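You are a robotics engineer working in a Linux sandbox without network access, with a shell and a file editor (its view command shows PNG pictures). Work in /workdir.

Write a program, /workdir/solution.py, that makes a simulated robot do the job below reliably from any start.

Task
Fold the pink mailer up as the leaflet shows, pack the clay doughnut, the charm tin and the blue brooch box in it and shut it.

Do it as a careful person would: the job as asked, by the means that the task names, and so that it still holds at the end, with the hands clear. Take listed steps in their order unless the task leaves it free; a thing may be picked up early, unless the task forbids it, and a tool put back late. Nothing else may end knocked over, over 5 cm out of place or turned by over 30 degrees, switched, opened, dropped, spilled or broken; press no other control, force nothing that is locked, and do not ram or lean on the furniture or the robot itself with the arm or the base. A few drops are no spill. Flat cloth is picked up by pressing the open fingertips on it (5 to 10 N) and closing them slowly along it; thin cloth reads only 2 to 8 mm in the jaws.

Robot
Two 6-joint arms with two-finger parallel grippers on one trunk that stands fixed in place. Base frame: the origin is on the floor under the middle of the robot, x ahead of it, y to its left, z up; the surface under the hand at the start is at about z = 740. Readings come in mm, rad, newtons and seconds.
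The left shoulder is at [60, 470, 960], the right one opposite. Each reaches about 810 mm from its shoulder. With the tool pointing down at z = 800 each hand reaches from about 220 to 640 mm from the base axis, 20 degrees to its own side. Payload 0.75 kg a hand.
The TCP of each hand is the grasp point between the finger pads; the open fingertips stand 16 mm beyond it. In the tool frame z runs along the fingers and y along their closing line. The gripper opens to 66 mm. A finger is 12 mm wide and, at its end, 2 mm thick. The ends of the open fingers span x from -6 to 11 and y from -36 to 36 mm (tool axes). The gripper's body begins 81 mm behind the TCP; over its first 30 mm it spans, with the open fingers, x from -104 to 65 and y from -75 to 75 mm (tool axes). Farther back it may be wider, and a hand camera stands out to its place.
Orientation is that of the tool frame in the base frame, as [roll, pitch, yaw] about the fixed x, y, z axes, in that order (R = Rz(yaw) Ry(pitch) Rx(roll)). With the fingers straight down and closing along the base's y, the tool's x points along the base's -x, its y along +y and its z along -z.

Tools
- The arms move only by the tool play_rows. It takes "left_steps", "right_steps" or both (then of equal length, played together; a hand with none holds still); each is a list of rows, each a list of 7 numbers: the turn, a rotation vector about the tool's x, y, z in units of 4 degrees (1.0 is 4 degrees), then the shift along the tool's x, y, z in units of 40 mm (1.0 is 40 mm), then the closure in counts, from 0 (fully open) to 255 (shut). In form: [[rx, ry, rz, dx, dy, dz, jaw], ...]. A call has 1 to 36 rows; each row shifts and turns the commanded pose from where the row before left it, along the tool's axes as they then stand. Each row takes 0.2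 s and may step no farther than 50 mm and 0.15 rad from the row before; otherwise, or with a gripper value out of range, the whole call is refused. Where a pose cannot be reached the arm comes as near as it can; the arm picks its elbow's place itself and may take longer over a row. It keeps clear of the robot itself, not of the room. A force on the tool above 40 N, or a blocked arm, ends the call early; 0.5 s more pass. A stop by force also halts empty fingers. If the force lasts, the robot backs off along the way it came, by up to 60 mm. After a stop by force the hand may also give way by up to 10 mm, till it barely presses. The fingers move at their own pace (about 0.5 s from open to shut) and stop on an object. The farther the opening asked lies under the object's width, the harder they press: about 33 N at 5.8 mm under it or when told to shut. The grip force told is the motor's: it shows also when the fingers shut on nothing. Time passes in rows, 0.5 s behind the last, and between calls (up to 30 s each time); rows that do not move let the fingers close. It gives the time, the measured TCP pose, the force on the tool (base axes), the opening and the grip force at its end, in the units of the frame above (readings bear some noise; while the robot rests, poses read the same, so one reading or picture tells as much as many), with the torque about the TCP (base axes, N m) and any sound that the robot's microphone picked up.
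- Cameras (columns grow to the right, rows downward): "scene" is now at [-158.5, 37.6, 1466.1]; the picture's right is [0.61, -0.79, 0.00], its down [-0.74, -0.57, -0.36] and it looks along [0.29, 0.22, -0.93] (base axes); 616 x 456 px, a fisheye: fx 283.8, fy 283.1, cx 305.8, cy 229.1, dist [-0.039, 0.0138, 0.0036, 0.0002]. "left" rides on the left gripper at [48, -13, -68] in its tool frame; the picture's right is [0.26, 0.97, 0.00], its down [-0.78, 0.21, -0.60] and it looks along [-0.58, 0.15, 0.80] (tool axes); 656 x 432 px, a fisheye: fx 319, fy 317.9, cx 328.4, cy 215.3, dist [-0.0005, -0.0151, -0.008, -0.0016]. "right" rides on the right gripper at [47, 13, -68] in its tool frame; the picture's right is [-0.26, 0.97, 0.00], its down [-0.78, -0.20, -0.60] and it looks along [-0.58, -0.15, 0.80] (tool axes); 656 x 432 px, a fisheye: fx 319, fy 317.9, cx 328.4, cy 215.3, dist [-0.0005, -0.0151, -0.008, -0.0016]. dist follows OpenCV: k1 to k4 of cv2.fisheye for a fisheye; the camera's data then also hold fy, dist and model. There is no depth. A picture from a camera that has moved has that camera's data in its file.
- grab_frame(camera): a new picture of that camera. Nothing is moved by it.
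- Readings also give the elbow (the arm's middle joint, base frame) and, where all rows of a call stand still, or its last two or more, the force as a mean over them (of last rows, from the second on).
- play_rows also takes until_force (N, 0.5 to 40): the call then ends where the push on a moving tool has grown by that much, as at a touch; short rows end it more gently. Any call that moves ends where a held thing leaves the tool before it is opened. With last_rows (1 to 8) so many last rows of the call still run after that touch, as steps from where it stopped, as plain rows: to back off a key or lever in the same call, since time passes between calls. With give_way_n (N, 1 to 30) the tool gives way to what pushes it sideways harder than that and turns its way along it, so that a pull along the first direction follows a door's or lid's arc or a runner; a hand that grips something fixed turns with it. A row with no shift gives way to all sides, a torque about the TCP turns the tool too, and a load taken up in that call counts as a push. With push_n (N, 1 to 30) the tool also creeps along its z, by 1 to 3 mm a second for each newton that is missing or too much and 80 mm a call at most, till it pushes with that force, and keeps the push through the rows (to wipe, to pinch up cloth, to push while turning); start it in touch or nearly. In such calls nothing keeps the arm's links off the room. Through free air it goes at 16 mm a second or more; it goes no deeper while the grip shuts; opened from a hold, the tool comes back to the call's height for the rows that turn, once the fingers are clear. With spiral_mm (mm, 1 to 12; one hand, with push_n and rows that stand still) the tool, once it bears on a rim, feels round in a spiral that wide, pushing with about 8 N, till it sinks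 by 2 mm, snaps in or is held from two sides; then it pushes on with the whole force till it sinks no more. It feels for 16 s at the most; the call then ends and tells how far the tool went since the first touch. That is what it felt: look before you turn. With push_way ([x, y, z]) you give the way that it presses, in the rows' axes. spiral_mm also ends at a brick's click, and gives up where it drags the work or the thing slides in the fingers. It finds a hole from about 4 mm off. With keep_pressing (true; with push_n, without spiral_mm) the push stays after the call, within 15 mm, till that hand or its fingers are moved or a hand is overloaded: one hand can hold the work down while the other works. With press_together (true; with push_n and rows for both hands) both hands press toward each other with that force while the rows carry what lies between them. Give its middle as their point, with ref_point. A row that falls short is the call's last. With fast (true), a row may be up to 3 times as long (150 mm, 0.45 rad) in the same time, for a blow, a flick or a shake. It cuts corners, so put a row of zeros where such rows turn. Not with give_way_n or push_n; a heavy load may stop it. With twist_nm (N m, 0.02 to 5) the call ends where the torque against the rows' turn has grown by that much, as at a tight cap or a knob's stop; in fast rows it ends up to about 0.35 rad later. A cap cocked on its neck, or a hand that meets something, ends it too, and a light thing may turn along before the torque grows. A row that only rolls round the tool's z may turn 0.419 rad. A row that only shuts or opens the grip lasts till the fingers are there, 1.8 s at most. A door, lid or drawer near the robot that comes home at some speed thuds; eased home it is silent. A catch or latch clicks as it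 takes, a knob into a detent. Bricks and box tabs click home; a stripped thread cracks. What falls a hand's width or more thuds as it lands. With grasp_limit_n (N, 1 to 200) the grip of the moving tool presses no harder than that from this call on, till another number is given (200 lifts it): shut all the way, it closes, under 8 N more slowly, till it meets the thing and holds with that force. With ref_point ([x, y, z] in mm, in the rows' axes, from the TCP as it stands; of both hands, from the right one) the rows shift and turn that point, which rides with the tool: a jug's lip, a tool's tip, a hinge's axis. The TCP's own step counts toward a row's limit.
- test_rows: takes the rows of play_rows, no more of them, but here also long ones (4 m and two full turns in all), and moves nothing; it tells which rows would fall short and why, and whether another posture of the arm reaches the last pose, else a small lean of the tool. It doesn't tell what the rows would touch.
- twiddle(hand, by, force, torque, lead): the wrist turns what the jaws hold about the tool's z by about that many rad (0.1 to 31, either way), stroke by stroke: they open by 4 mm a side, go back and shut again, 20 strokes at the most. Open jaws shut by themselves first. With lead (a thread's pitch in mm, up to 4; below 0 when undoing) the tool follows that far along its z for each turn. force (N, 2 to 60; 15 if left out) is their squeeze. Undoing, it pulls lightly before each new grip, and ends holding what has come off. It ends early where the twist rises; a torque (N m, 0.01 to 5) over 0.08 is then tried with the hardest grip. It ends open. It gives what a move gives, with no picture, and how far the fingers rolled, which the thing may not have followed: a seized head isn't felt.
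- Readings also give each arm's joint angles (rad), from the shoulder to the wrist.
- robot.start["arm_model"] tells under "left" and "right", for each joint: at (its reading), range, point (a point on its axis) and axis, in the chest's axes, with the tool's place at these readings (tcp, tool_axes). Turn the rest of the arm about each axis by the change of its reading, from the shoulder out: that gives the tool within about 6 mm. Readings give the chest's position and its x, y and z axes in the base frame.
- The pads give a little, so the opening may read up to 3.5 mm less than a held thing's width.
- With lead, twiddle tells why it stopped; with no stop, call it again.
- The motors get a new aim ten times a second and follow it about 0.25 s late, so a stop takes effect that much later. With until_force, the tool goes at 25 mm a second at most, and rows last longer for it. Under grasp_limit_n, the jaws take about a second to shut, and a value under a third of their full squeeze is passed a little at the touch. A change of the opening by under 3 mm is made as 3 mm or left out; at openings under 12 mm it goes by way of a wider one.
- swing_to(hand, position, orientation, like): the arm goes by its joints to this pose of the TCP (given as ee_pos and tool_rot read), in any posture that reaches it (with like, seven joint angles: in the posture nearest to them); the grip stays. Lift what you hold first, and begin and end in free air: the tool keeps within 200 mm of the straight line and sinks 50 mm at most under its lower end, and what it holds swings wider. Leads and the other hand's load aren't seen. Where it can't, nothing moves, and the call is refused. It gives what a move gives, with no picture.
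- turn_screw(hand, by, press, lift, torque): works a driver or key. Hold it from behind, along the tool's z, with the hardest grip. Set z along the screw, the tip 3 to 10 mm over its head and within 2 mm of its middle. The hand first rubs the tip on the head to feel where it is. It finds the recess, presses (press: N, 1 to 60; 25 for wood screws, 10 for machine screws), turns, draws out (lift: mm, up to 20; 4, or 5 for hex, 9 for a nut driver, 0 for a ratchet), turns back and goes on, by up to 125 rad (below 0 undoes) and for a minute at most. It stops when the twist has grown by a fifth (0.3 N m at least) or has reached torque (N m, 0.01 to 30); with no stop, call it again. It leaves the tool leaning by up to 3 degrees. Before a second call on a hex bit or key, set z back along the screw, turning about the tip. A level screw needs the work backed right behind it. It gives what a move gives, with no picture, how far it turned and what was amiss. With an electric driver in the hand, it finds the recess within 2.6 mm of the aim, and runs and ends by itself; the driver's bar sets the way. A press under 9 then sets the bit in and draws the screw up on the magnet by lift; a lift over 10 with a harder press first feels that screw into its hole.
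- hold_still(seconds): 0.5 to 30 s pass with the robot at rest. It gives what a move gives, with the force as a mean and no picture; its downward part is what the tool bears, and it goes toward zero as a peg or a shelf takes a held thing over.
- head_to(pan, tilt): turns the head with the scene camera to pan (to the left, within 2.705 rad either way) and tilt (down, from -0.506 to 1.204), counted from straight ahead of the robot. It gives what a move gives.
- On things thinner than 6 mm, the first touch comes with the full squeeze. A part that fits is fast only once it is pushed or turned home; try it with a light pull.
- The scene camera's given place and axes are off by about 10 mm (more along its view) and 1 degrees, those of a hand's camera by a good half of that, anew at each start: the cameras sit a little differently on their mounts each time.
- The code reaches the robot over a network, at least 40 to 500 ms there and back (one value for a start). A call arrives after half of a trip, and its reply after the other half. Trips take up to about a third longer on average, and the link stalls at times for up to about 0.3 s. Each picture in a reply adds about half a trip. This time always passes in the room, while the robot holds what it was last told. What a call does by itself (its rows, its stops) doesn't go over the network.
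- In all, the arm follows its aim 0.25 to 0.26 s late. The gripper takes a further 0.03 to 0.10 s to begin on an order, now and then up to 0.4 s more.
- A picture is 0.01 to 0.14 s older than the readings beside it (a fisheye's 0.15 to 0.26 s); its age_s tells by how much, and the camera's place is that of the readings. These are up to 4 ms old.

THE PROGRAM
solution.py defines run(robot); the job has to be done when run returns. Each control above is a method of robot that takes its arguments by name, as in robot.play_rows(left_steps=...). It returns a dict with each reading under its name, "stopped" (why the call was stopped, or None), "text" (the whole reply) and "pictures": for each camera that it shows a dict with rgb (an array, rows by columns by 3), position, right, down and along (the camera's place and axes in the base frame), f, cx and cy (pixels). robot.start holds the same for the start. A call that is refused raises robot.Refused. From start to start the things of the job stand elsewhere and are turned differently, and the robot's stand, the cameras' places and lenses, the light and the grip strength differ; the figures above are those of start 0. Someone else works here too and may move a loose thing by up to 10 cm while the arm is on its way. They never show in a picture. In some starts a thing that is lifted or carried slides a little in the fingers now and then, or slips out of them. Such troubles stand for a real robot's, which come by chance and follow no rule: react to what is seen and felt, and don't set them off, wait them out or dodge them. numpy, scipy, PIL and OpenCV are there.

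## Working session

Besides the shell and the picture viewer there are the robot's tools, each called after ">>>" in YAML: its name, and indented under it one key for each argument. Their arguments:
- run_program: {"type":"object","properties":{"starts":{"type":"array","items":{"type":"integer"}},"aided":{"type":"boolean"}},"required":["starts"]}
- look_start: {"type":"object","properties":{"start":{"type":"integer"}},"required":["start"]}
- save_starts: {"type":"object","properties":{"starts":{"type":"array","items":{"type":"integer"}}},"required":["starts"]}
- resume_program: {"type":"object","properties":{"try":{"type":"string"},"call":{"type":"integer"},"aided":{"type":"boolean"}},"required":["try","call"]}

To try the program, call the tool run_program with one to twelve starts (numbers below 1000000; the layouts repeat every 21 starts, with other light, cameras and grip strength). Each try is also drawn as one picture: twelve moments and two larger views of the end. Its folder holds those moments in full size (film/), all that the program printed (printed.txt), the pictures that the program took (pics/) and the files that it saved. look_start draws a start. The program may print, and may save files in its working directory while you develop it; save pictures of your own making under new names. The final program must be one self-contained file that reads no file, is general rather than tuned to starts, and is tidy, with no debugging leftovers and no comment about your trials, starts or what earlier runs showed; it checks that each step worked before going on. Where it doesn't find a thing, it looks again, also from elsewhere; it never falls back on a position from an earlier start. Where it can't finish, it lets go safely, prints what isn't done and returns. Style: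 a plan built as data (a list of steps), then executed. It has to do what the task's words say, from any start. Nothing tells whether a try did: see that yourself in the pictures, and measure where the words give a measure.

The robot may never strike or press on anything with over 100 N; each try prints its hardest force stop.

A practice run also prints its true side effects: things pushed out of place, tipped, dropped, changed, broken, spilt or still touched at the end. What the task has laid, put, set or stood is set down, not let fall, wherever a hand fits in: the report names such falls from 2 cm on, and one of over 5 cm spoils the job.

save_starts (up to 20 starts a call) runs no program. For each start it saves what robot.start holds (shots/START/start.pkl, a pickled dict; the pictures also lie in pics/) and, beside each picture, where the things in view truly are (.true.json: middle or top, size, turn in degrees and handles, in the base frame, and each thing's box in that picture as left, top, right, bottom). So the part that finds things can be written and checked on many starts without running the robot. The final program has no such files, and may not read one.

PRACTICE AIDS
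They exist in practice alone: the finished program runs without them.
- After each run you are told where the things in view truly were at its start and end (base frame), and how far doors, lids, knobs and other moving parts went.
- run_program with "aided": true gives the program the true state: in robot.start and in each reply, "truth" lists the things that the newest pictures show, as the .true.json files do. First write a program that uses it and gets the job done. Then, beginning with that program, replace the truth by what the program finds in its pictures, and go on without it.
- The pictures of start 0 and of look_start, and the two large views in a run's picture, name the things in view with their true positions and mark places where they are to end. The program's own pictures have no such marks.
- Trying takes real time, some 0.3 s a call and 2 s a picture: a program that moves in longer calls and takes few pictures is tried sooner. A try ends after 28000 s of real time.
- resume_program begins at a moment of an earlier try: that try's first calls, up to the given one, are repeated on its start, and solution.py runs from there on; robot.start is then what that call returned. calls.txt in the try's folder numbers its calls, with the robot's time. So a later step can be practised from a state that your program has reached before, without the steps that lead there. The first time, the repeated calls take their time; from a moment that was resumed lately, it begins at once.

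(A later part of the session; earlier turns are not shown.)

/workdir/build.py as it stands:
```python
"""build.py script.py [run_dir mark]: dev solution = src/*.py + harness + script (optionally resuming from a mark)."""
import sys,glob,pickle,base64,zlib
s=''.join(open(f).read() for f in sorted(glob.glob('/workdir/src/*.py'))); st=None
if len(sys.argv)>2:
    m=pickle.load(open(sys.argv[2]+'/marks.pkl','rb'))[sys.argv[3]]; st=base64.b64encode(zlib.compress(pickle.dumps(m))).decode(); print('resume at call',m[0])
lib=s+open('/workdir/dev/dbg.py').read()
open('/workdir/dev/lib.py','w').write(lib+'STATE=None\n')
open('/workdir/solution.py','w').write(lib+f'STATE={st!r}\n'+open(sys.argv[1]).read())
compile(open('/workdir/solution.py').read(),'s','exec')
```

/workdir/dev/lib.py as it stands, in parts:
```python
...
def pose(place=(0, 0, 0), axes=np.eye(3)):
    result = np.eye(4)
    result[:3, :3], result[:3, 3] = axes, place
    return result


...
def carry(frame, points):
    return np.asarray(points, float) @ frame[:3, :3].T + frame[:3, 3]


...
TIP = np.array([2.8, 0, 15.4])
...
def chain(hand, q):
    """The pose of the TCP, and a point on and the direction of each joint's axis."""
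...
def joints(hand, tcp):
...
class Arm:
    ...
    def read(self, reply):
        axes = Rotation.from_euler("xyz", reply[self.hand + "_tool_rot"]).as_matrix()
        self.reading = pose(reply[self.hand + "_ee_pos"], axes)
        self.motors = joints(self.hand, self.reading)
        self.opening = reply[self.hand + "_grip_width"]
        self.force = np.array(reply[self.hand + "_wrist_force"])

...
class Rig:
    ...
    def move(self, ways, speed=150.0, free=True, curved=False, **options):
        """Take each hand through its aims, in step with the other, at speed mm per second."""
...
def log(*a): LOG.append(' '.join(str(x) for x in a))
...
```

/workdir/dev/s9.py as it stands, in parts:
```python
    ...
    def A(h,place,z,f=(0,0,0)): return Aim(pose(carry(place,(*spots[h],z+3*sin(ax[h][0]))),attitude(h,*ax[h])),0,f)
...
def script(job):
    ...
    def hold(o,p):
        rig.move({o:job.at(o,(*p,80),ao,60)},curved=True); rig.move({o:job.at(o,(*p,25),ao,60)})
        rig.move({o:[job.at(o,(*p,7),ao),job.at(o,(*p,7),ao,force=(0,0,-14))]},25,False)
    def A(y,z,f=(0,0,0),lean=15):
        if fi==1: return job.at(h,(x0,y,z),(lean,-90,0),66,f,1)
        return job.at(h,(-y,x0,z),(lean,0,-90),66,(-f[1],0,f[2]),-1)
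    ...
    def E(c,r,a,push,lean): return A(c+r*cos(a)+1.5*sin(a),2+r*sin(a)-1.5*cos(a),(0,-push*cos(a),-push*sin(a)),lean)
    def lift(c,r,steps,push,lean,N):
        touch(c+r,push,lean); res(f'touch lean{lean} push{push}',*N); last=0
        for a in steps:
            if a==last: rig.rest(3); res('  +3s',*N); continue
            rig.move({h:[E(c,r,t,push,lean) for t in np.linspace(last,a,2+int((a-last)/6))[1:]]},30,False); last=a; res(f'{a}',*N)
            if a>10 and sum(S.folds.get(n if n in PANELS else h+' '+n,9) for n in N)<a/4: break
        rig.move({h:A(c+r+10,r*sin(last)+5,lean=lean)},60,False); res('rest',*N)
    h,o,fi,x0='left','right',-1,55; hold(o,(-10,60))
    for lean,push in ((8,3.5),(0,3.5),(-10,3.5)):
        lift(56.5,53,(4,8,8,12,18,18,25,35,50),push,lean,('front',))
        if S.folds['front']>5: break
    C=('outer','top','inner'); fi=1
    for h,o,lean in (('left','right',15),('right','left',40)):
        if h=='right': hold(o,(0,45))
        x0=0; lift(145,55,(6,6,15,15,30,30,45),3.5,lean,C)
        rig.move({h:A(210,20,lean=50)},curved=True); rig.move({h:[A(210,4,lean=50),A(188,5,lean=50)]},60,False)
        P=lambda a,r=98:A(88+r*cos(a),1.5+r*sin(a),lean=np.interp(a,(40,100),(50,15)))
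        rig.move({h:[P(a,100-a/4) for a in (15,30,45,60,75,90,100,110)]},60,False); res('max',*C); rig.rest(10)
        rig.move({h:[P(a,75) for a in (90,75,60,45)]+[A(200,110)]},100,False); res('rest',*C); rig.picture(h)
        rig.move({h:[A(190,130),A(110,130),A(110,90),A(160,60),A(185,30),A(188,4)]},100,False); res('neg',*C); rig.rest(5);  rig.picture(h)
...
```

```bash
cd /workdir; python3 - <<'E'
s=open('dev/s9.py').read()
a=s.index("    h,o,fi,x0='left','right',-1,55"); b=s.index("    C=('outer'")
s=s[:a]+'''    h,o,fi,x0='left','right',1,-78; hold(o,(-10,60))
    for lean,push in ((8,2),(8,4),(25,2),(25,4),(45,2),(45,4)):
        lift(85,52.7,(8,16,16),push,lean,('front ear',))
        rig.move({h:[A(150,40),A(125,40),A(125,3),A(125,3,(0,0,-2)),A(125,40)]},80,False)
'''+s[b:]
open('dev/s9.py','w').write(s)
E
python3 build.py dev/s9.py
```

```text
(no output)
```

>>> run_program:
  starts: [14,15,19]
  aided: true

```text
start 14: the program ran to its end; ended at 381 s after 189 calls; force stops 0; side effects: none; picture: runs/019_start14/film.png
truly, at the start (base frame, mm): pink mailer middle [292.0, 147.0, 741.0], turned -102.0 degrees; clay doughnut middle [493.0, -169.0, 749.0], turned -81.0 degrees; pink mailer inside top [296.0, 146.0, 743.0], turned -102.0 degrees; charm tin middle [614.0, -92.0, 750.0], turned -176.0 degrees; blue brooch box middle [521.0, 400.0, 750.0], turned 31.0 degrees; pink mailer right back ear middle [348.0, 22.0, 741.0], turned to 0.0 degrees (shut 90.0, open 0.0); pink mailer right inner wall middle [255.0, -24.0, 741.0], turned to 0.0 degrees (shut 90.0, open 0.0); pink mailer right wall top middle [261.0, 5.0, 741.0], turned to 0.0 degrees (shut 90.0, open 0.0); pink mailer right lid wing middle [433.0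, 17.0, 741.0], turned to 0.0 degrees (shut 90.0, open 0.0); pink mailer right outer wall middle [267.0, 34.0, 741.0], turned to -0.0 degrees (shut 90.0, open 0.0); pink mailer left back ear middle [395.0, 236.0, 741.0], turned to 0.0 degrees (shut 90.0, open 0.0); pink mailer left outer wall middle [317.0, 259.0, 741.0], turned to -0.0 degrees (shut 90.0, open 0.0); pink mailer left wall top middle [323.0, 288.0, 741.0], turned to 0.0 degrees (shut 90.0, open 0.0); pink mailer left inner wall middle [329.0, 317.0, 741.0], turned to 0.0 degrees (shut 90.0, open 0.0); pink mailer back wall middle [373.0, 129.0, 741.0], turned to -0.0 degrees (shut 90.0, open 0.0); pink mailer lid middle [453.0, 112.0, 741.0], turned to -0.0 degrees (shut 90.0, open 0.0)
truly, at the end (base frame, mm): pink mailer middle [379.0, 3.0, 742.0], turned -92.0 degrees; clay doughnut middle [493.0, -169.0, 749.0], turned -81.0 degrees; pink mailer inside top [383.0, 3.0, 743.0], turned -92.0 degrees; charm tin middle [624.0, -102.0, 750.0], turned -179.0 degrees; blue brooch box middle [521.0, 400.0, 750.0], turned 31.0 degrees; pink mailer left inner wall middle [385.0, 177.0, 746.0], turned to 11.8 degrees (shut 90.0, open 0.0); pink mailer left wall top middle [384.0, 148.0, 742.0], turned to -1.4 degrees (shut 90.0, open 0.0); pink mailer right back ear middle [456.0, -109.0, 742.0], turned to 0.6 degrees (shut 90.0, open 0.0); pink mailer left outer wall middle [383.0, 118.0, 742.0], turned to 0.2 degrees (shut 90.0, open 0.0); pink mailer right lid wing middle [540.0, -99.0, 742.0], turned to 0.0 degrees (shut 90.0, open 0.0); pink mailer left front ear middle [301.0, 116.0, 744.0], turned to 6.9 degrees (shut 90.0, open 0.0); pink mailer right outer wall middle [374.0, -112.0, 742.0],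 turned to 0.0 degrees (shut 90.0, open 0.0); pink mailer right wall top middle [373.0, -141.0, 742.0], turned to -0.0 degrees (shut 90.0, open 0.0); pink mailer left back ear middle [464.0, 110.0, 742.0], turned to 0.8 degrees (shut 90.0, open 0.0); pink mailer right inner wall middle [372.0, -171.0, 742.0], turned to 0.0 degrees (shut 90.0, open 0.0); pink mailer back wall middle [462.0, 0.0, 742.0], turned to 0.0 degrees (shut 90.0, open 0.0)
truly, parts that move: pink mailer right back ear turns from 90 (shut) to 0 (open) degrees: 0 at the start, 0 to 0.6 on the way, 0.6 at the end; pink mailer right inner wall turns from 90 (shut) to 0 (open) degrees: 0 at the start, 0 to 0.1 on the way, 0 at the end; pink mailer right wall top turns from 90 (shut) to 0 (open) degrees: 0 at the start, -0.1 to 0 on the way, -0 at the end; pink mailer right lid wing turns from 90 (shut) to 0 (open) degrees: 0 at the start, 0 to 0 on the way, 0 at the end; pink mailer right outer wall turns from 90 (shut) to 0 (open) degrees: -0 at the start, -0 to -0 on the way, 0 at the end; pink mailer left back ear turns from 90 (shut) to 0 (open) degrees: 0 at the start, 0 to 15.7 on the way, 0.8 at the end; pink mailer left outer wall turns from 90 (shut) to 0 (open) degrees: -0 at the start, -0 to 5.7 on the way, 0.2 at the end; pink mailer left wall top turns from 90 (shut) to 0 (open) degrees: 0 at the start, -4.1 to 14.4 on the way, -1.4 at the end

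start 15: the program ran to its end; ended at 382 s after 177 calls; force stops 0; side effects: none; picture: runs/019_start15/film.png
truly, at the start (base frame, mm): pink mailer middle [356.0, 134.0, 741.0], turned -86.0 degrees; clay doughnut middle [551.0, -220.0, 749.0], turned -62.0 degrees; pink mailer inside top [360.0, 134.0, 743.0], turned -86.0 degrees; charm tin middle [616.0, -73.0, 750.0], turned 147.0 degrees; blue brooch box middle [564.0, 353.0, 750.0], turned -15.0 degrees; pink mailer right inner wall middle [367.0, -40.0, 741.0], turned to 0.0 degrees (shut 90.0, open 0.0); pink mailer right wall top middle [365.0, -11.0, 741.0], turned to 0.0 degrees (shut 90.0, open 0.0); pink mailer right outer wall middle [363.0, 19.0, 741.0], turned to -0.0 degrees (shut 90.0, open 0.0); pink mailer right front ear middle [281.0, 19.0, 741.0], turned to -0.0 degrees (shut 90.0, open 0.0); pink mailer right back ear middle [444.0, 30.0, 741.0], turned to 0.0 degrees (shut 90.0, open 0.0); pink mailer front wall middle [273.0, 128.0, 741.0], turned to 0.0 degrees (shut 90.0, open 0.0); pink mailer left front ear middle [267.0, 238.0, 741.0], turned to -0.0 degrees (shut 90.0, open 0.0); pink mailer left outer wall middle [348.0, 248.0, 741.0], turned to -0.0 degrees (shut 90.0, open 0.0); pink mailer left wall top middle [346.0, 278.0, 741.0], turned to 0.0 degrees (shut 90.0, open 0.0); pink mailer right lid wing middle [527.0, 48.0, 741.0], turned to 0.0 degrees (shut 90.0, open 0.0); pink mailer back wall middle [439.0, 139.0, 741.0], turned to -0.0 degrees (shut 90.0, open 0.0)
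truly, at the end (base frame, mm): pink mailer middle [382.0, -1.0, 742.0], turned -90.0 degrees; clay doughnut middle [551.0, -220.0, 749.0], turned -62.0 degrees; pink mailer inside top [386.0, -1.0, 743.0], turned -90.0 degrees; charm tin middle [617.0, -97.0, 750.0], turned 148.0 degrees; blue brooch box middle [564.0, 353.0, 750.0], turned -15.0 degrees; pink mailer left inner wall middle [382.0, 173.0, 746.0], turned to 11.3 degrees (shut 90.0, open 0.0); pink mailer left wall top middle [382.0, 144.0, 742.0], turned to -1.4 degrees (shut 90.0, open 0.0); pink mailer right back ear middle [463.0, -110.0, 742.0], turned to 0.3 degrees (shut 90.0, open 0.0); pink mailer left outer wall middle [382.0, 114.0, 742.0], turned to 0.2 degrees (shut 90.0, open 0.0); pink mailer left front ear middle [300.0, 109.0, 742.0], turned to 0.5 degrees (shut 90.0, open 0.0); pink mailer right lid wing middle [547.0, -97.0, 742.0], turned to 0.0 degrees (shut 90.0, open 0.0); pink mailer right outer wall middle [382.0, -116.0, 742.0], turned to 0.0 degrees (shut 90.0, open 0.0); pink mailer right wall top middle [382.0, -146.0, 742.0], turned to 0.0 degrees (shut 90.0, open 0.0); pink mailer left back ear middle [463.0, 78.0, 766.0], turned to 103.3 degrees (shut 90.0, open 0.0); pink mailer right inner wall middle [382.0, -175.0, 742.0], turned to -0.0 degrees (shut 90.0, open 0.0); pink mailer back wall middle [465.0, -1.0, 742.0], turned to 0.0 degrees (shut 90.0, open 0.0)
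truly, parts that move: pink mailer right inner wall turns from 90 (shut) to 0 (open) degrees: 0 at the start, 0 to 1.3 on the way, -0 at the end; pink mailer right wall top turns from 90 (shut) to 0 (open) degrees: 0 at the start, -0.1 to 1.3 on the way, 0 at the end; pink mailer right outer wall turns from 90 (shut) to 0 (open) degrees: -0 at the start, -0 to 0.5 on the way, 0 at the end; pink mailer right front ear turns from 90 (shut) to 0 (open) degrees: -0 at the start, -0 to -0 on the way, 0 at the end; pink mailer right back ear turns from 90 (shut) to 0 (open) degrees: 0 at the start, 0 to 0.3 on the way, 0.3 at the end; pink mailer front wall turns from 90 (shut) to 0 (open) degrees: 0 at the start, 0 to 0 on the way, 0 at the end; pink mailer left front ear turns from 90 (shut) to 0 (open) degrees: -0 at the start, -0 to 14.5 on the way, 0.5 at the end; pink mailer left outer wall turns from 90 (shut) to 0 (open) degrees: -0 at the start, -0 to 5.8 on the way, 0.2 at the end

start 19: the program ran to its end; ended at 399 s after 178 calls; force stops 0; side effects: none; picture: runs/019_start19/film.png
truly, at the start (base frame, mm): pink mailer middle [290.0, 93.0, 741.0], turned -83.0 degrees; clay doughnut middle [604.0, -115.0, 749.0], turned -112.0 degrees; pink mailer inside top [294.0, 93.0, 743.0], turned -83.0 degrees; charm tin middle [580.0, 18.0, 750.0], turned 9.0 degrees; blue brooch box middle [508.0, 323.0, 750.0], turned 117.0 degrees; pink mailer right wall top middle [308.0, -51.0, 741.0], turned to 0.0 degrees (shut 90.0, open 0.0); pink mailer right inner wall middle [311.0, -80.0, 741.0], turned to 0.0 degrees (shut 90.0, open 0.0); pink mailer right outer wall middle [304.0, -21.0, 741.0], turned to -0.0 degrees (shut 90.0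, open 0.0); pink mailer right back ear middle [385.0, -6.0, 741.0], turned to 0.0 degrees (shut 90.0, open 0.0); pink mailer right front ear middle [222.0, -26.0, 741.0], turned to -0.0 degrees (shut 90.0, open 0.0); pink mailer right lid wing middle [466.0, 18.0, 741.0], turned to 0.0 degrees (shut 90.0, open 0.0); pink mailer back wall middle [373.0, 103.0, 741.0], turned to -0.0 degrees (shut 90.0, open 0.0); pink mailer lid middle [453.0, 113.0, 741.0], turned to -0.0 degrees (shut 90.0, open 0.0); pink mailer front wall middle [208.0, 83.0, 741.0], turned to 0.0 degrees (shut 90.0, open 0.0); pink mailer left lid wing middle [443.0, 209.0, 741.0], turned to 0.0 degrees (shut 90.0, open 0.0); pink mailer left back ear middle [358.0, 212.0, 741.0], turned to 0.0 degrees (shut 90.0, open 0.0)
truly, at the end (base frame, mm): pink mailer middle [382.0, -2.0, 741.0], turned -90.0 degrees; clay doughnut middle [604.0, -115.0, 749.0], turned -112.0 degrees; pink mailer inside top [386.0, -2.0, 743.0], turned -90.0 degrees; charm tin middle [660.0, -85.0, 750.0], turned 23.0 degrees; blue brooch box middle [508.0, 323.0, 750.0], turned 117.0 degrees; pink mailer left inner wall middle [384.0, 172.0, 746.0], turned to 10.7 degrees (shut 90.0, open 0.0); pink mailer left wall top middle [384.0, 143.0, 742.0], turned to -1.4 degrees (shut 90.0, open 0.0); pink mailer right back ear middle [463.0, -112.0, 742.0], turned to 0.0 degrees (shut 90.0, open 0.0); pink mailer left outer wall middle [383.0, 113.0, 742.0], turned to 0.2 degrees (shut 90.0, open 0.0); pink mailer right lid wing middle [547.0, -99.0, 742.0], turned to 0.0 degrees (shut 90.0, open 0.0); pink mailer right outer wall middle [382.0, -117.0, 742.0], turned to 0.0 degrees (shut 90.0, open 0.0); pink mailer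 right wall top middle [381.0, -147.0, 742.0], turned to 0.0 degrees (shut 90.0, open 0.0); pink mailer left front ear middle [302.0, 108.0, 742.0], turned to 1.5 degrees (shut 90.0, open 0.0); pink mailer right inner wall middle [381.0, -176.0, 742.0], turned to -0.0 degrees (shut 90.0, open 0.0); pink mailer left back ear middle [465.0, 107.0, 745.0], turned to 7.6 degrees (shut 90.0, open 0.0); pink mailer back wall middle [466.0, -3.0, 742.0], turned to 0.0 degrees (shut 90.0, open 0.0)
truly, parts that move: pink mailer right wall top turns from 90 (shut) to 0 (open) degrees: 0 at the start, 0 to 1.2 on the way, 0 at the end; pink mailer right inner wall turns from 90 (shut) to 0 (open) degrees: 0 at the start, 0 to 1.3 on the way, -0 at the end; pink mailer right outer wall turns from 90 (shut) to 0 (open) degrees: -0 at the start, -0 to 1 on the way, 0 at the end; pink mailer right back ear turns from 90 (shut) to 0 (open) degrees: 0 at the start, 0 to 0 on the way, 0 at the end; pink mailer right front ear turns from 90 (shut) to 0 (open) degrees: -0 at the start, -0 to -0 on the way, 0 at the end; pink mailer right lid wing turns from 90 (shut) to 0 (open) degrees: 0 at the start, 0 to 0 on the way, 0 at the end; pink mailer back wall turns from 90 (shut) to 0 (open) degrees: -0 at the start, -0 to -0 on the way, 0 at the end; pink mailer lid turns from 90 (shut) to 0 (open) degrees: -0 at the start, -0 to -0 on the way, -0 at the end
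```

```bash
cd /workdir; for d in runs/019_*; do echo; echo $d; grep -E '^RES|Trouble:|Error' $d/log.txt | sed -E 's/^RES //; s/ +/ /g; s/\[ ?[-0-9.]+ ([-0-9.]+) ([-0-9.]+) ?\] \[[^]]*\] M\[[0-9]+, ([-0-9]+).*/y\1 z\2 M\3/' | awk '{ if ($0 ~ /touch/) printf "\n%s", $0; else printf " |%s", substr($0,2) }'; done
```

```text
runs/019_start14

l touch lean8 push2 [0.0] y140.4 z1.1 M3 | 8 [6.3] y138.7 z6.6 M3 | 16 [14.5] y137.7 z14.1 M3 | +3s [15.7] y137.3 z15.2 M3 | rest [1.0] y147.6 z19.6 M3
l touch lean8 push4 [0.6] y139.2 z0.9 M3 | 8 [5.5] y139. z5.4 M3 | 16 [13.5] y138. z12.8 M3 | +3s [14.8] y137.7 z13.8 M3 | rest [1.1] y147.2 z18.8 M3
l touch lean25 push2 [1.0] y139.8 z1.5 M3 | 8 [6.5] y139.5 z6.7 M3 | 16 [15.2] y138.2 z14.4 M3 | +3s [16.2] y137.8 z15.2 M3 | rest [2.6] y147.5 z19.4 M3
l touch lean25 push4 [2.1] y139.5 z1.3 M4 | 8 [13.4] y137.1 z8.5 M4 | 16 [23.2] y133.7 z15.6 M4 | +3s [25.3] y132.6 z16.9 M4 | rest [9.3] y147.4 z19.3 M4
l touch lean45 push2 [6.8] y138.8 z1.9 M4 | 8 [14.2] y134.5 z8.8 M4 | 16 [20.0] y134.1 z14.6 M4 | +3s [20.5] y133.8 z15. M4 | rest [8.9] y147.3 z19.2 M4
l touch lean45 push4 [6.6] y136.1 z2.2 M4 | 8 [18.7] y129.6 z9.9 M4 | 16 [25.0] y129.5 z16.1 M4 | +3s [25.1] y129.7 z16.5 M4 | rest [9.9] y148.1 z19.9 M4
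l touch lean15 push3.5 [0.0, 0.1, -0.0] y201.4 z1.2 M4 | 6 [1.7, 0.1, -0.0] y201.4 z4.4 M4 | +3s [2.2, 0.2, -0.0] y201.2 z5.5 M4 | 15 [3.3, 3.1, 2.7] y200.8 z13.1 M4 | +3s [3.3, 3.7, 3.3] y200.4 z13.9 M4 | 30 [5.5, 8.1, 7.6] y197.7 z26.2 M4 | +3s [5.3, 8.9, 8.6] y197.3 z27.4 M4 | 45 [5.7, 14.4, 14.0] y192.4 z37.3 M4 | rest [0.6, -0.3, -0.1] y209.4 z44.3 M4 | max [0.2, -1.4, -0.1] y62.7 z70. M4 | rest [0.2, -1.4, 16.2] y198.4 z110.2 M4 | neg [0.4, -3.8, 4.7] y187.6 z5.2 M4 | rest [0.3, -1.4, 11.7] y198.4 z129.9 M4
l touch lean15 push3.5 [-0.0] y137.5 z1.2 M4 | 15 [14.2] y135.8 z14.1 M4 | +3s [15.7] y135.5 z15.5 M4 | 45 [0.8] y113. z39.4 M4 | rest [0.8] y147.1 z42.3 M4 | max [0.8] y43. z5.4 M4 | rest [0.8] y107.7 z37.1 M4
r touch lean40 push3.5 [0.0, -0.1, 0.1] y-199.4 z1.8 M2 | 6 [0.0, -0.1, 0.1] y-189. z9.5 M2 | +3s [0.0, -0.1, 0.1] y-189. z9.9 M2 | 15 [0.0, -0.1, 0.1] y-189.2 z17.5 M2 | rest [0.0, -0.1, 0.1] y-208.3 z19.9 M2 | max [0.0, -0.0, 0.0] y-63.2 z69.1 M2 | rest [0.0, -0.0, 0.0] y-200. z109.7 M2 | neg [0.0, -0.0, 0.0] y-187.3 z3.8 M2 | rest [0.0, -0.0, 0.0] y-199.6 z128.5 M2
r touch lean40 push3.5 [-0.0] y-138.4 z1.9 M2 | 15 [0.6] y-122.7 z18. M2 | rest [0.6] y-146.7 z20.7 M2 | max [0.6] y-42.6 z5.3 M2 | rest [0.6] y-106.8 z38.7 M2
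runs/019_start15

l touch lean8 push2 [0.0] y140.7 z1.5 M0 | 8 [5.1] y138.2 z6.7 M0 | 16 [13.1] y137.2 z14.1 M0 | +3s [14.5] y136.8 z15.2 M0 | rest [0.2] y147.1 z19.5 M0
l touch lean8 push4 [0.0] y138.6 z1.4 M1 | 8 [3.5] y138.4 z5. M1 | 16 [11.6] y137.8 z12.4 M1 | +3s [13.0] y137.3 z13.5 M1 | rest [0.0] y147. z19.9 M1
l touch lean25 push2 [0.0] y139.4 z2.2 M1 | 8 [5.5] y138.9 z7.1 M1 | 16 [13.3] y138. z14. M1 | +3s [14.3] y137.3 z14.9 M1 | rest [0.7] y146.9 z19.6 M1
l touch lean25 push4 [0.1] y139.1 z2.3 M1 | 8 [4.7] y138.9 z6.4 M1 | 16 [13.0] y137.9 z13.8 M1 | +3s [14.1] y137.5 z14.8 M1 | rest [0.9] y148. z20.1 M1
l touch lean45 push2 [0.3] y139.7 z2.4 M1 | 8 [3.9] y139.6 z6.4 M1 | 16 [2.8] y134.6 z14.3 M1 | rest [2.8] y148. z19.3 M1
l touch lean45 push4 [0.3] y139.3 z2.8 M1 | 8 [4.4] y139.3 z6.5 M1 | 16 [2.4] y132.1 z14.8 M1 | rest [2.4] y147.8 z20. M1
l touch lean15 push3.5 [0.0, 0.1, -0.0] y202.4 z1.3 M1 | 6 [2.1, 0.3, 0.0] y200.9 z5.6 M1 | +3s [2.3, 0.7, 0.4] y200.5 z6.4 M1 | 15 [3.6, 3.2, 2.8] y200. z13.8 M1 | +3s [3.7, 3.8, 3.5] y199.8 z15.2 M1 | 30 [5.1, 8.3, 7.8] y197.2 z25.9 M1 | +3s [5.2, 8.9, 8.4] y196.6 z27.2 M1 | 45 [5.8, 14.2, 13.7] y191.7 z37.1 M1 | rest [0.5, -0.2, 0.0] y209.9 z44.5 M1 | max [0.2, -1.4, 0.1] y63.6 z70.7 M0 | rest [0.2, -1.4, 15.4] y200.3 z110.6 M0 | neg [0.4, -3.9, 4.2] y188. z4.8 M0 | rest [0.3, -1.4, 11.2] y199.4 z130.3 M0
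l touch lean15 push3.5 [-0.0] y135.1 z1.5 M0 | 15 [14.6] y133.7 z14.4 M0 | +3s [16.4] y133.1 z16.1 M0 | 45 [4.8] y115.9 z37.9 M0 | rest [4.8] y147. z42. M0 | max [172.0] y43.3 z9.5 M0 | rest [103.3] y108.3 z37.2 M0
r touch lean40 push3.5 [0.0, -0.0, 0.0] y-201.1 z1.5 M-2 | 6 [0.5, 0.8, 0.6] y-188.6 z9. M-2 | +3s [0.5, 0.8, 0.6] y-188.4 z9.6 M-2 | 15 [0.5, 0.8, 0.6] y-187.9 z17.6 M-2 | rest [0.5, 0.8, 0.6] y-209.8 z20.5 M-2 | max [0.5, 1.3, 0.5] y-64. z70.7 M-2 | rest [0.5, 1.3, 1.3] y-199.9 z111.8 M-3 | neg [-0.0, 0.0, 0.2] y-187.3 z4.4 M-3 | rest [-0.0, 0.0, -0.0] y-199. z131.6 M-3
r touch lean40 push3.5 [-0.0] y-141.9 z1.5 M-3 | 15 [0.3] y-120.5 z15.6 M-3 | rest [0.3] y-147.6 z20.6 M-3 | max [0.3] y-42.8 z6. M-3 | rest [0.3] y-107.1 z39.9 M-3
runs/019_start19

l touch lean8 push2 [0.0] y138.7 z1.7 M0 | 8 [5.3] y137.9 z6.7 M0 | 16 [13.5] y137.3 z14.1 M0 | +3s [14.6] y136.7 z15.2 M0 | rest [0.0] y147.3 z20.7 M0
l touch lean8 push4 [-0.0] y138.3 z1.6 M0 | 8 [4.5] y138.2 z5.9 M0 | 16 [10.6] y137.5 z11.5 M0 | +3s [12.0] y137.2 z12.7 M0 | rest [-0.0] y147.9 z19.2 M0
l touch lean25 push2 [0.0] y140.1 z2.3 M0 | 8 [4.3] y138.5 z6.1 M0 | 16 [13.4] y137.5 z14.5 M0 | +3s [14.5] y137.1 z15.3 M0 | rest [1.0] y147.7 z19.4 M0
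l touch lean25 push4 [0.4] y138.7 z2.4 M0 | 8 [5.8] y138.7 z7.2 M0 | 16 [14.2] y137.5 z14.8 M0 | +3s [15.4] y136.9 z15.8 M0 | rest [1.9] y147.3 z19.9 M0
l touch lean45 push2 [1.4] y139.6 z2.5 M0 | 8 [7.0] y138.8 z8.3 M0 | 16 [3.8] y134. z15.2 M0 | rest [3.8] y146. z21.2 M0
l touch lean45 push4 [1.3] y138.9 z3. M0 | 8 [5.8] y138.9 z6.8 M0 | 16 [2.7] y136.4 z14.7 M0 | rest [2.7] y146.7 z20.8 M0
l touch lean15 push3.5 [0.0, 0.2, -0.0] y201.3 z1.4 M0 | 6 [2.2, 0.3, -0.0] y199.9 z6. M0 | +3s [2.4, 0.6, 0.2] y200. z6.7 M0 | 15 [2.5, 4.3, 3.9] y199. z13.9 M0 | +3s [2.6, 4.8, 4.5] y198.9 z15. M0 | 30 [6.1, 8.2, 7.6] y196.2 z27.6 M0 | +3s [6.1, 8.7, 8.3] y195.5 z29.1 M0 | 45 [7.1, 13.1, 12.6] y191.6 z38.1 M0 | rest [0.5, -0.3, -0.1] y209.4 z44.7 M0 | max [0.5, -1.6, 0.0] y62.1 z70.2 M-2 | rest [0.5, -1.6, 13.8] y198.3 z110.7 M-2 | neg [0.4, -4.0, 3.7] y187.8 z4.7 M-2 | rest [0.3, -1.4, 10.6] y199.6 z129.7 M-2
l touch lean15 push3.5 [-0.0] y134. z1.7 M-2 | 15 [13.7] y132.6 z14.2 M-2 | +3s [15.7] y132.1 z16. M-2 | 45 [5.3] y112.6 z39.7 M-2 | rest [5.3] y147. z43.4 M-2 | max [7.6] y41.2 z6.5 M-2 | rest [7.6] y107.3 z37.6 M-2
r touch lean40 push3.5 [0.0, -0.0, 0.0] y-202.1 z1.4 M-4 | 6 [1.0, 0.8, 0.6] y-201.7 z5.1 M-4 | +3s [1.0, 1.2, 1.0] y-201.8 z5.9 M-4 | 15 [0.5, 1.2, 1.3] y-188.8 z16. M-4 | rest [0.5, 1.2, 1.3] y-209.1 z20.5 M-4 | max [0.2, 1.2, 0.4] y-63.1 z69.7 M-4 | rest [0.2, 1.2, 1.3] y-200.4 z109.2 M-4 | neg [0.2, 1.0, 1.0] y-187.8 z5.1 M-4 | rest [-0.0, 0.0, -0.0] y-198.8 z130.4 M-4
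r touch lean40 push3.5 [-0.0] y-142.4 z1.2 M-4 | 15 [-0.0] y-123.9 z12.7 M-4 | rest [-0.0] y-148.4 z19.5 M-4 | max [-0.0] y-43.1 z6.2 M-4 | rest [-0.0] y-107.1 z37. M-4
```

```bash
cd /workdir
cat > dev/an15.py <<'E'
import sys; sys.path.insert(0,'dev')
from lib import *
np.set_printoptions(precision=2)
def est(rep,h):
    tcp=pose(rep[h+'_ee_pos'],Rotation.from_euler('xyz',rep[h+'_tool_rot']).as_matrix()); q=joints(h,tcp); _,p,a=chain(h,q)
    tau=np.cross(a,tcp[:3,3]-p)@np.array(rep[h+'_wrist_force'])/1000+a@np.array(rep[h+'_torque'])
    J=np.cross(a,carry(tcp,TIP)-p)/1000; w=1/np.array([.25,2.5,1.5,.25,.17,5])
    return tau,np.linalg.lstsq(J*w[:,None],tau*w,rcond=None)[0]
d,h=sys.argv[1:3]; lo,hi=map(int,sys.argv[3:5]); L={l.split()[0]:l for l in open(d+'/log.txt') if l[0].isdigit()}
for n,name,kw,rep in pickle.load(open(d+'/rec.pkl','rb')):
    if lo<=n<=hi and h+'_ee_pos' in rep: t,f=est(rep,h); l=L[str(n)]; print(n,t,f.round(1),l[l.index('M['):].strip()[:60])
E
python3 dev/an15.py runs/015_start7 right 49 57; echo; python3 dev/an15.py runs/015_start13 right 50 53;  echo; n=$(grep -B1 'RES l touch lean8' runs/018_start13/log.txt | head -1 | cut -d' ' -f1); python3 dev/an15.py runs/018_start13 left $((n-1)) $((n+5)); echo; n=$(grep -B1 'RES l touch lean15' runs/019_start15/log.txt | head -1 | cut -d' ' -f1); python3 dev/an15.py runs/019_start15 left $((n-1)) $((n+33))
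```

```text
49 [-0.06  0.02  1.74 -0.08  1.23 -0.05] [-2.4 -5.6  2.9] M[323, 41, 742]a28
50 [0.92 3.32 3.54 0.47 1.25 0.08] [-4.1 -4.1 -4.9] M[323, 42, 742]a27t1
51 [ 1.07  3.46  2.14  0.33  0.28 -0.02] [-2.2  0.3 -6.9] M[323, 42, 744]a27t3 front=7 back=3
52 [-0.32  0.2  -2.71 -0.1  -1.72 -0.  ] [ 4.1  7.4 -3.5] M[323, 42, 742]a27
53 [0.19 0.16 2.1  0.12 1.42 0.02] [-3.3 -6.1  2.7] M[323, 42, 742]a27
54 [ 0.3  -0.35  2.46  0.09  1.78 -0.04] [-4.3 -7.8  4.7] M[323, 42, 742]a27
55 [ 1.75  2.91  1.78  0.54  0.4  -0.  ] [-3.8  0.2 -5. ] M[327, 43, 742]a28
56 [1.36 3.16 2.47 0.54 0.57 0.06] [-3.4 -0.7 -6. ] M[327, 43, 744]a28t3 front=8 back=3
57 [-0.37 -0.12 -2.59 -0.02 -1.59  0.07] [ 3.8  6.8 -2.9] M[327, 43, 742]a28

50 [ 0.24 -0.14  1.03  0.2   0.8   0.07] [-2.3 -3.4  1.8] M[343, 31, 741]a23
51 [ 1.35  3.13  2.91  0.55  0.86 -0.03] [-4.2 -2.4 -4.7] M[343, 31, 741]a23
52 [-0.04  1.86  0.75  0.08 -0.2   0.03] [ 0.7  1.3 -4.7] M[343, 31, 741]a23
53 [ 0.53  0.32 -2.23  0.1  -1.48  0.01] [ 2.1  6.9 -3.2] M[343, 31, 741]a23

60 [ 0.22 -2.06  1.37 -0.06  1.69  0.05] [-3.7  7.5  7.7] M[379, -1, 741]a-1
61 [-1.72 -3.2   1.7  -0.72  2.12  0.13] [-8.7  8.2 10.8] M[379, -1, 741]a-1
62 [-1.87  0.61 -2.23 -0.55 -1.67 -0.09] [ 0.3 -8.4 -4.5] M[380, -1, 741]a-1
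63 [-1.39  1.6  -0.47 -0.39 -1.03 -0.  ] [-0.1 -5.5 -5.4] M[381, -1, 741]a-2 front=2
64 [-1.83  1.89  0.12 -0.51 -0.73  0.06] [-1.7 -4.5 -5. ] M[381, -1, 741]a-2 front=2
65 [-0.06  1.54  0.32 -0.11 -0.42 -0.03] [ 1.  -2.  -4.6] M[381, -1, 741]a-2 front=1
66 [-0.22  0.89 -1.54 -0.05 -1.4  -0.02] [ 2.8 -6.2 -5.1] M[381, -1, 741]a-2 front=1

112 [ 0.32 -3.16  0.61  0.24  1.31 -0.02] [-5.3  6.3 11.1] M[379, 1, 741]a1
113 [ 2.   -2.25  2.49  0.66  1.86 -0.16] [-5.9 12.1 11.8] M[379, 1, 741]a1
114 [ 1.82  2.73  2.31  0.68  0.26 -0.  ] [ 1.2  4.7 -5.5] M[379, 1, 741]a1 Lo=2
115 [ 2.35  2.46  2.49  0.79  0.4  -0.04] [ 1.   6.5 -3.9] M[379, 1, 741]a1 Lo=2 Lt=1
116 [1.72 2.51 1.67 0.61 0.02 0.01] [ 2.   3.5 -5.5] M[379, 1, 741]a1 Lo=4 Lt=3 Li=3
117 [ 1.85  2.64  2.55  0.64  0.45 -0.09] [ 0.5  5.4 -4.3] M[379, 1, 741]a1 Lo=4 Lt=4 Li=4
118 [ 1.9   2.28  2.42  0.68  0.47 -0.08] [ 0.5  5.5 -3.6] M[379, 1, 741]a1 Lo=5 Lt=8 Li=8
119 [ 1.91  2.04  2.39  0.75  0.54 -0.02] [ 0.3  5.8 -3.3] M[379, 1, 741]a1 Lo=5 Lt=9 Li=8
120 [ 2.19  1.84  2.6   0.86  0.73 -0.02] [-0.   7.  -2.4] M[379, 1, 741]a1 Lo=6 Lt=14 Li=14
121 [ 0.07  0.74 -1.09 -0.08 -0.97 -0.02] [ 3.9 -3.5 -4.1] M[379, 1, 741]a1
122 [ 0.43 -0.81 -0.72 -0.13 -0.12  0.08] [1.1 0.4 0.5] M[379, 1, 741]a1
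123 [ 1.95 -1.38  4.03  1.44  0.44 -0.03] [-9.3 15.1  8.7] M[380, 1, 741]a0
124 [-0.02  0.86  2.25  0.06  1.2  -0.03] [-3.4  4.7 -0. ] M[381, 0, 741]a0 Lt=-1
125 [-0.11 -0.1   1.07  0.    0.77  0.01] [-2.4  3.1  1.2] M[381, 0, 741]a0 Lt=-1
126 [ 0.49  1.98  0.94  0.19 -0.27 -0.04] [ 2.  -0.4 -4.7] M[381, 0, 741]a0 Lt=-1 Li=15
128 [-0.24 -1.5  -0.89 -0.23  0.01 -0.05] [-0.6 -0.2  4.4] M[382, 0, 741]a0 Lt=-4 Li=4
129 [ 0.03 -2.12 -1.85 -0.21 -0.39 -0.04] [ 1.  -1.   4.7] M[382, 0, 741]a0 Lt=-4 Li=4
131 [ 0.25  0.19 -1.94 -0.11 -1.26 -0.01] [ 4.7 -3.9 -1.1] M[382, 0, 741]a0 Lt=-1 Li=11
132 [ 0.16  0.15  1.97  0.17  1.29 -0.02] [-4.6  4.6  1.5] M[382, 0, 741]a0 Lt=-1 Li=11
133 [ 0.37 -1.18 -0.72  0.06 -0.05  0.03] [0.3 0.7 2.3] M[382, 0, 741]a0 Lt=-1 Li=11
134 [ 0.65 -1.65  1.82  0.28  1.74 -0.07] [-6.4  7.4  6.8] M[382, 0, 741]a0 Lt=-1 Li=11
135 [ 1.42 -1.05  1.28  0.54  1.32  0.02] [-3.9  7.3  4.9] M[382, 0, 741]a-1 Lt=-1 Li=11
136 [1.22 3.04 1.77 0.54 0.11 0.02] [ 1.3  1.8 -5.7] M[382, 0, 741]a-1 Lbe=15 Lt=-1 Li=11
137 [ 1.7   1.81  0.84  0.56 -0.14  0.01] [ 2.4  2.  -3.5] M[382, 0, 741]a-1 Lbe=16 Lt=-1 Li=11
138 [ 0.42  1.88  0.7   0.15 -0.25 -0.02] [ 1.7 -0.6 -3.7] M[382, 0, 741]a-1 Lbe=5 Lt=-1
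139 [-0.15  0.18 -2.46 -0.31 -1.7  -0.03] [ 6.2 -6.  -2.4] M[382, 0, 741]a-1 Lbe=5 Lt=-1 Li=11
140 [-0.36  0.1   1.65  0.48  0.84  0.  ] [-5.2  3.8  2.6] M[382, 0, 741]a-1 Lbe=8 Lt=-1 Li=11
141 [ 0.47 -2.32  1.27  0.1   2.35 -0.11] [-8.  10.3  8.4] M[382, 0, 741]a-1 Lbe=172
142 [ 0.32 -3.34  0.26  0.07  1.83 -0.1 ] [-6.5  8.3  8.9] M[383, 0, 741]a-1 Lbe=172
143 [ 0.44  0.25 -2.18 -0.33 -1.23  0.04] [ 5.9 -4.7 -2.5] M[383, 0, 741]a-1 Lbe=103 Lt=-1
144 [-0.16  1.51  0.11 -0.08 -0.62 -0.04] [ 2.4 -2.6 -3.1] M[382, -2, 742]a0 Lbe=103 Lt=-1 Li=11
145 [ 0.29 -1.41 -1.01 -0.18  0.07  0.06] [0.2 0.6 2.8] M[382, -2, 742]a0 Lbe=103 Lt=-1 Li=11
146 [-0.27 -0.47  1.11  0.33  0.77  0.05] [-3.7  4.3  3.2] M[382, -2, 742]a0 Lbe=103 Lt=-1 Li=11
```

```bash
cd /workdir; python3 dev/an15.py runs/014_start13 left 57 200 | cut -d'[' -f1,2,4 | awk '{print}' | sed -E 's/ +/ /g' | cut -c1-100 | sed -n '3,16p;24,45p'; echo; grep -E 'Lo=(9|10)' runs/014_start13/log.txt runs/01[012]_start13/log.txt| cut -c1-200; for r in 010 012; do python3 dev/an15.py runs/${r}_start13 left 57 200 | grep -E 'Lo=' | cut -d'[' -f1,2,4 | sed -E 's/ +/ /g' | cut -c1-100|head -12; done
```

```text
59 [ 0.36 0.88 1.36 0.16 0.31 -0.02] [340, 16, 741]a-5
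61 [ 0.13 -0.95 -0.54 0.05 0.02 0.06] [340, 16, 741]a-6
62 [ 0.31 -3.7 1.82 0.37 1.92 0.03] [340, 16, 741]a-6
63 [ 1.26 2.07 1.03 0.52 -0.05 0.11] [340, 16, 741]a-6
64 [1.4 2.79 2.39 0.52 0.32 0. ] [340, 16, 741]a-6 Lfe=8
65 [ 0.93 1.34 1.76 0.34 0.43 -0.04] [340, 16, 741]a-6 Lfe=43
66 [ 0.02 0.69 -1.42 -0.17 -1. -0.05] [340, 16, 741]a-6 Lfe=17
67 [-0.06 -0.25 1.17 0.4 0.33 0.07] [341, 17, 741]a-6 Lfe=17
68 [ 0.06 0.37 2.19 0.09 1.02 -0.06] [341, 17, 741]a-6 Lfe=99
69 [-0.01 -1.08 -1.1 -0.21 0.15 0.06] [341, 17, 741]a-6 Lfe=49
70 [ 0.02 0.41 2.19 0.1 1.01 -0.06] [341, 17, 741]a-6 Lfe=100
71 [ 0.18 0.06 1.13 0.09 0.55 -0.01] [341, 17, 741]a-6 Lfe=101
72 [ 0.08 -1.22 -1.12 -0.22 0.15 0.06] [341, 17, 741]a-6 Lfe=59
73 [-0.11 0.43 2.14 0.06 0.99 -0.04] [341, 17, 741]a-6 Lfe=101
81 [ 0.19 -1.04 -1.09 -0.25 0.13 0.04] [342, 18, 741]a-6 Lfe=61
82 [ 0.21 -0.06 1.65 0.03 1.23 -0.02] [342, 18, 741]a-6 Lfe=61
83 [ 0.06 0.36 -1.94 0.02 -1.15 0.01] [342, 18, 741]a-6 Lfe=51
84 [ 0.59 0.32 2.04 0.15 1.06 -0.05] [342, 18, 741]a-6 Lfe=50
85 [ 0.03 -1.44 -1.11 -0.07 -0.1 -0.04] [342, 18, 741]a-6 Lfe=23
86 [-0.12 0.23 1.89 -0.09 1.01 -0.04] [342, 18, 741]a-6 Lfe=43
87 [ 0. -2.54 -1.29 0.04 0.14 0.01] [342, 18, 741]a-6
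88 [ 0.23 0.22 1.74 0.03 0.89 -0.02] [342, 18, 741]a-6 Lfe=19
89 [-0.14 0.3 -1.49 -0.2 -0.94 -0.03] [342, 18, 741]a-6 Lfe=19
90 [-0.39 -0.06 1.65 0.1 0.84 0.02] [342, 18, 741]a-6 Lfe=19
92 [-0.05 -0.83 -0.93 -0.04 -0.16 0.05] [342, 18, 741]a-6 Lfe=19
93 [-0.29 -0.39 1.27 0.12 0.96 0.05] [342, 18, 741]a-6 Lfe=19
94 [ 1.4 1.66 2.55 0.65 0.81 -0. ] [342, 18, 741]a-6 Lfe=20
95 [ 2.29 2.25 2.02 0.77 0.05 -0.03] [342, 18, 741]a-6 Lfe=20 Lo=2 Lt=2 Li=1
96 [ 0.84 -0.88 2.23 0.45 1.43 -0.04] [342, 18, 741]a-6 Lfe=20 Lt=46 Li=18
97 [ 0.09 0.22 -1.99 -0.09 -1.12 0.05] [342, 18, 741]a-6 Lfe=20 Lt=19 Li=4
98 [-0.74 -0.72 0.82 0.34 0.96 0.09] [342, 18, 741]a-6 Lfe=20 Lt=18 Li=4
99 [ 0.15 -0.71 1.51 0.09 1.13 -0.05] [342, 18, 741]a-6 Lfe=20 Lo=98 Lt=38 Li=12
100 [-0.12 -0.7 0.19 -0. 0.35 0.01] [342, 18, 741]a-6 Lfe=20 Lo=102 Lt=33 Li=10
101 [ 0.3 1.49 0.86 0.14 -0.16 -0.04] [342, 18, 741]a-6 Lfe=20 Lo=59 Lt=21 Li=6

runs/014_start13/log.txt:99 t270 L[ 1.7 31.5 79.8] miss[ 1.7 -0.   1.6] F[-4  6  3] w66.0 M[342, 18, 741]a-6 Lfe=20 Lo=98 Lt=38 Li=12 
runs/014_start13/log.txt:100 t291 M[342, 18, 741]a-6 Lfe=20 Lo=102 Lt=33 Li=10 
runs/010_start13/log.txt:135 t261 L[  1.8  57.  108.8] miss[ 2.2  4.5 -0. ] F[-4  5  2] w66.0 M[342, 18, 741]a-5 Lo=95 Lt=6 Li=5 
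118 [ 3. 1.13 -0.31 0.15 -2.05 -0.01] [341, 18, 741]a-5 Lo=2 Lt=5 Li=4
119 [ 0.3 0.16 2.72 0.95 0.67 -0.08] [342, 18, 741]a-5 Lo=1 Lt=5 Li=5
121 [ 0.6 0.06 -0.76 -0.29 -0.64 -0.05] [342, 18, 741]a-5 Lo=1 Lt=1 Li=1
122 [ 0.06 -3.18 1.5 0.53 1.56 -0.14] [342, 18, 741]a-5 Lo=1 Lt=1 Li=1
123 [ 0.53 -0.82 0.59 0.26 0.19 -0.01] [342, 18, 741]a-5 Lo=1 Lt=1 Li=1
124 [-0.71 -0.04 1.21 0.45 0.6 0.05] [342, 18, 741]a-5 Lo=4 Lt=2 Li=1
125 [ 0.85 1.19 -1.04 -0.38 -1.28 -0.06] [342, 18, 741]a-5 Lo=6 Lt=3 Li=2
126 [ 0.26 2.32 0.96 0.34 -1.04 -0.06] [342, 18, 741]a-5 Lo=8 Lt=4 Li=3
127 [-0.14 -0.22 1.04 0.42 0.6 0.05] [342, 18, 741]a-5 Lo=7 Lt=4 Li=3
129 [-0.07 2.02 1.39 0.44 -0.27 -0.02] [342, 18, 741]a-5 Lo=12 Lt=6 Li=6
130 [ 0.44 1.95 0.77 0.27 -0.59 -0.01] [342, 18, 741]a-5 Lo=23 Lt=8 Li=7
131 [ 0.6 1.93 1.12 0.53 -0.72 0.04] [342, 18, 741]a-5 Lo=39 Lt=8 Li=7
```

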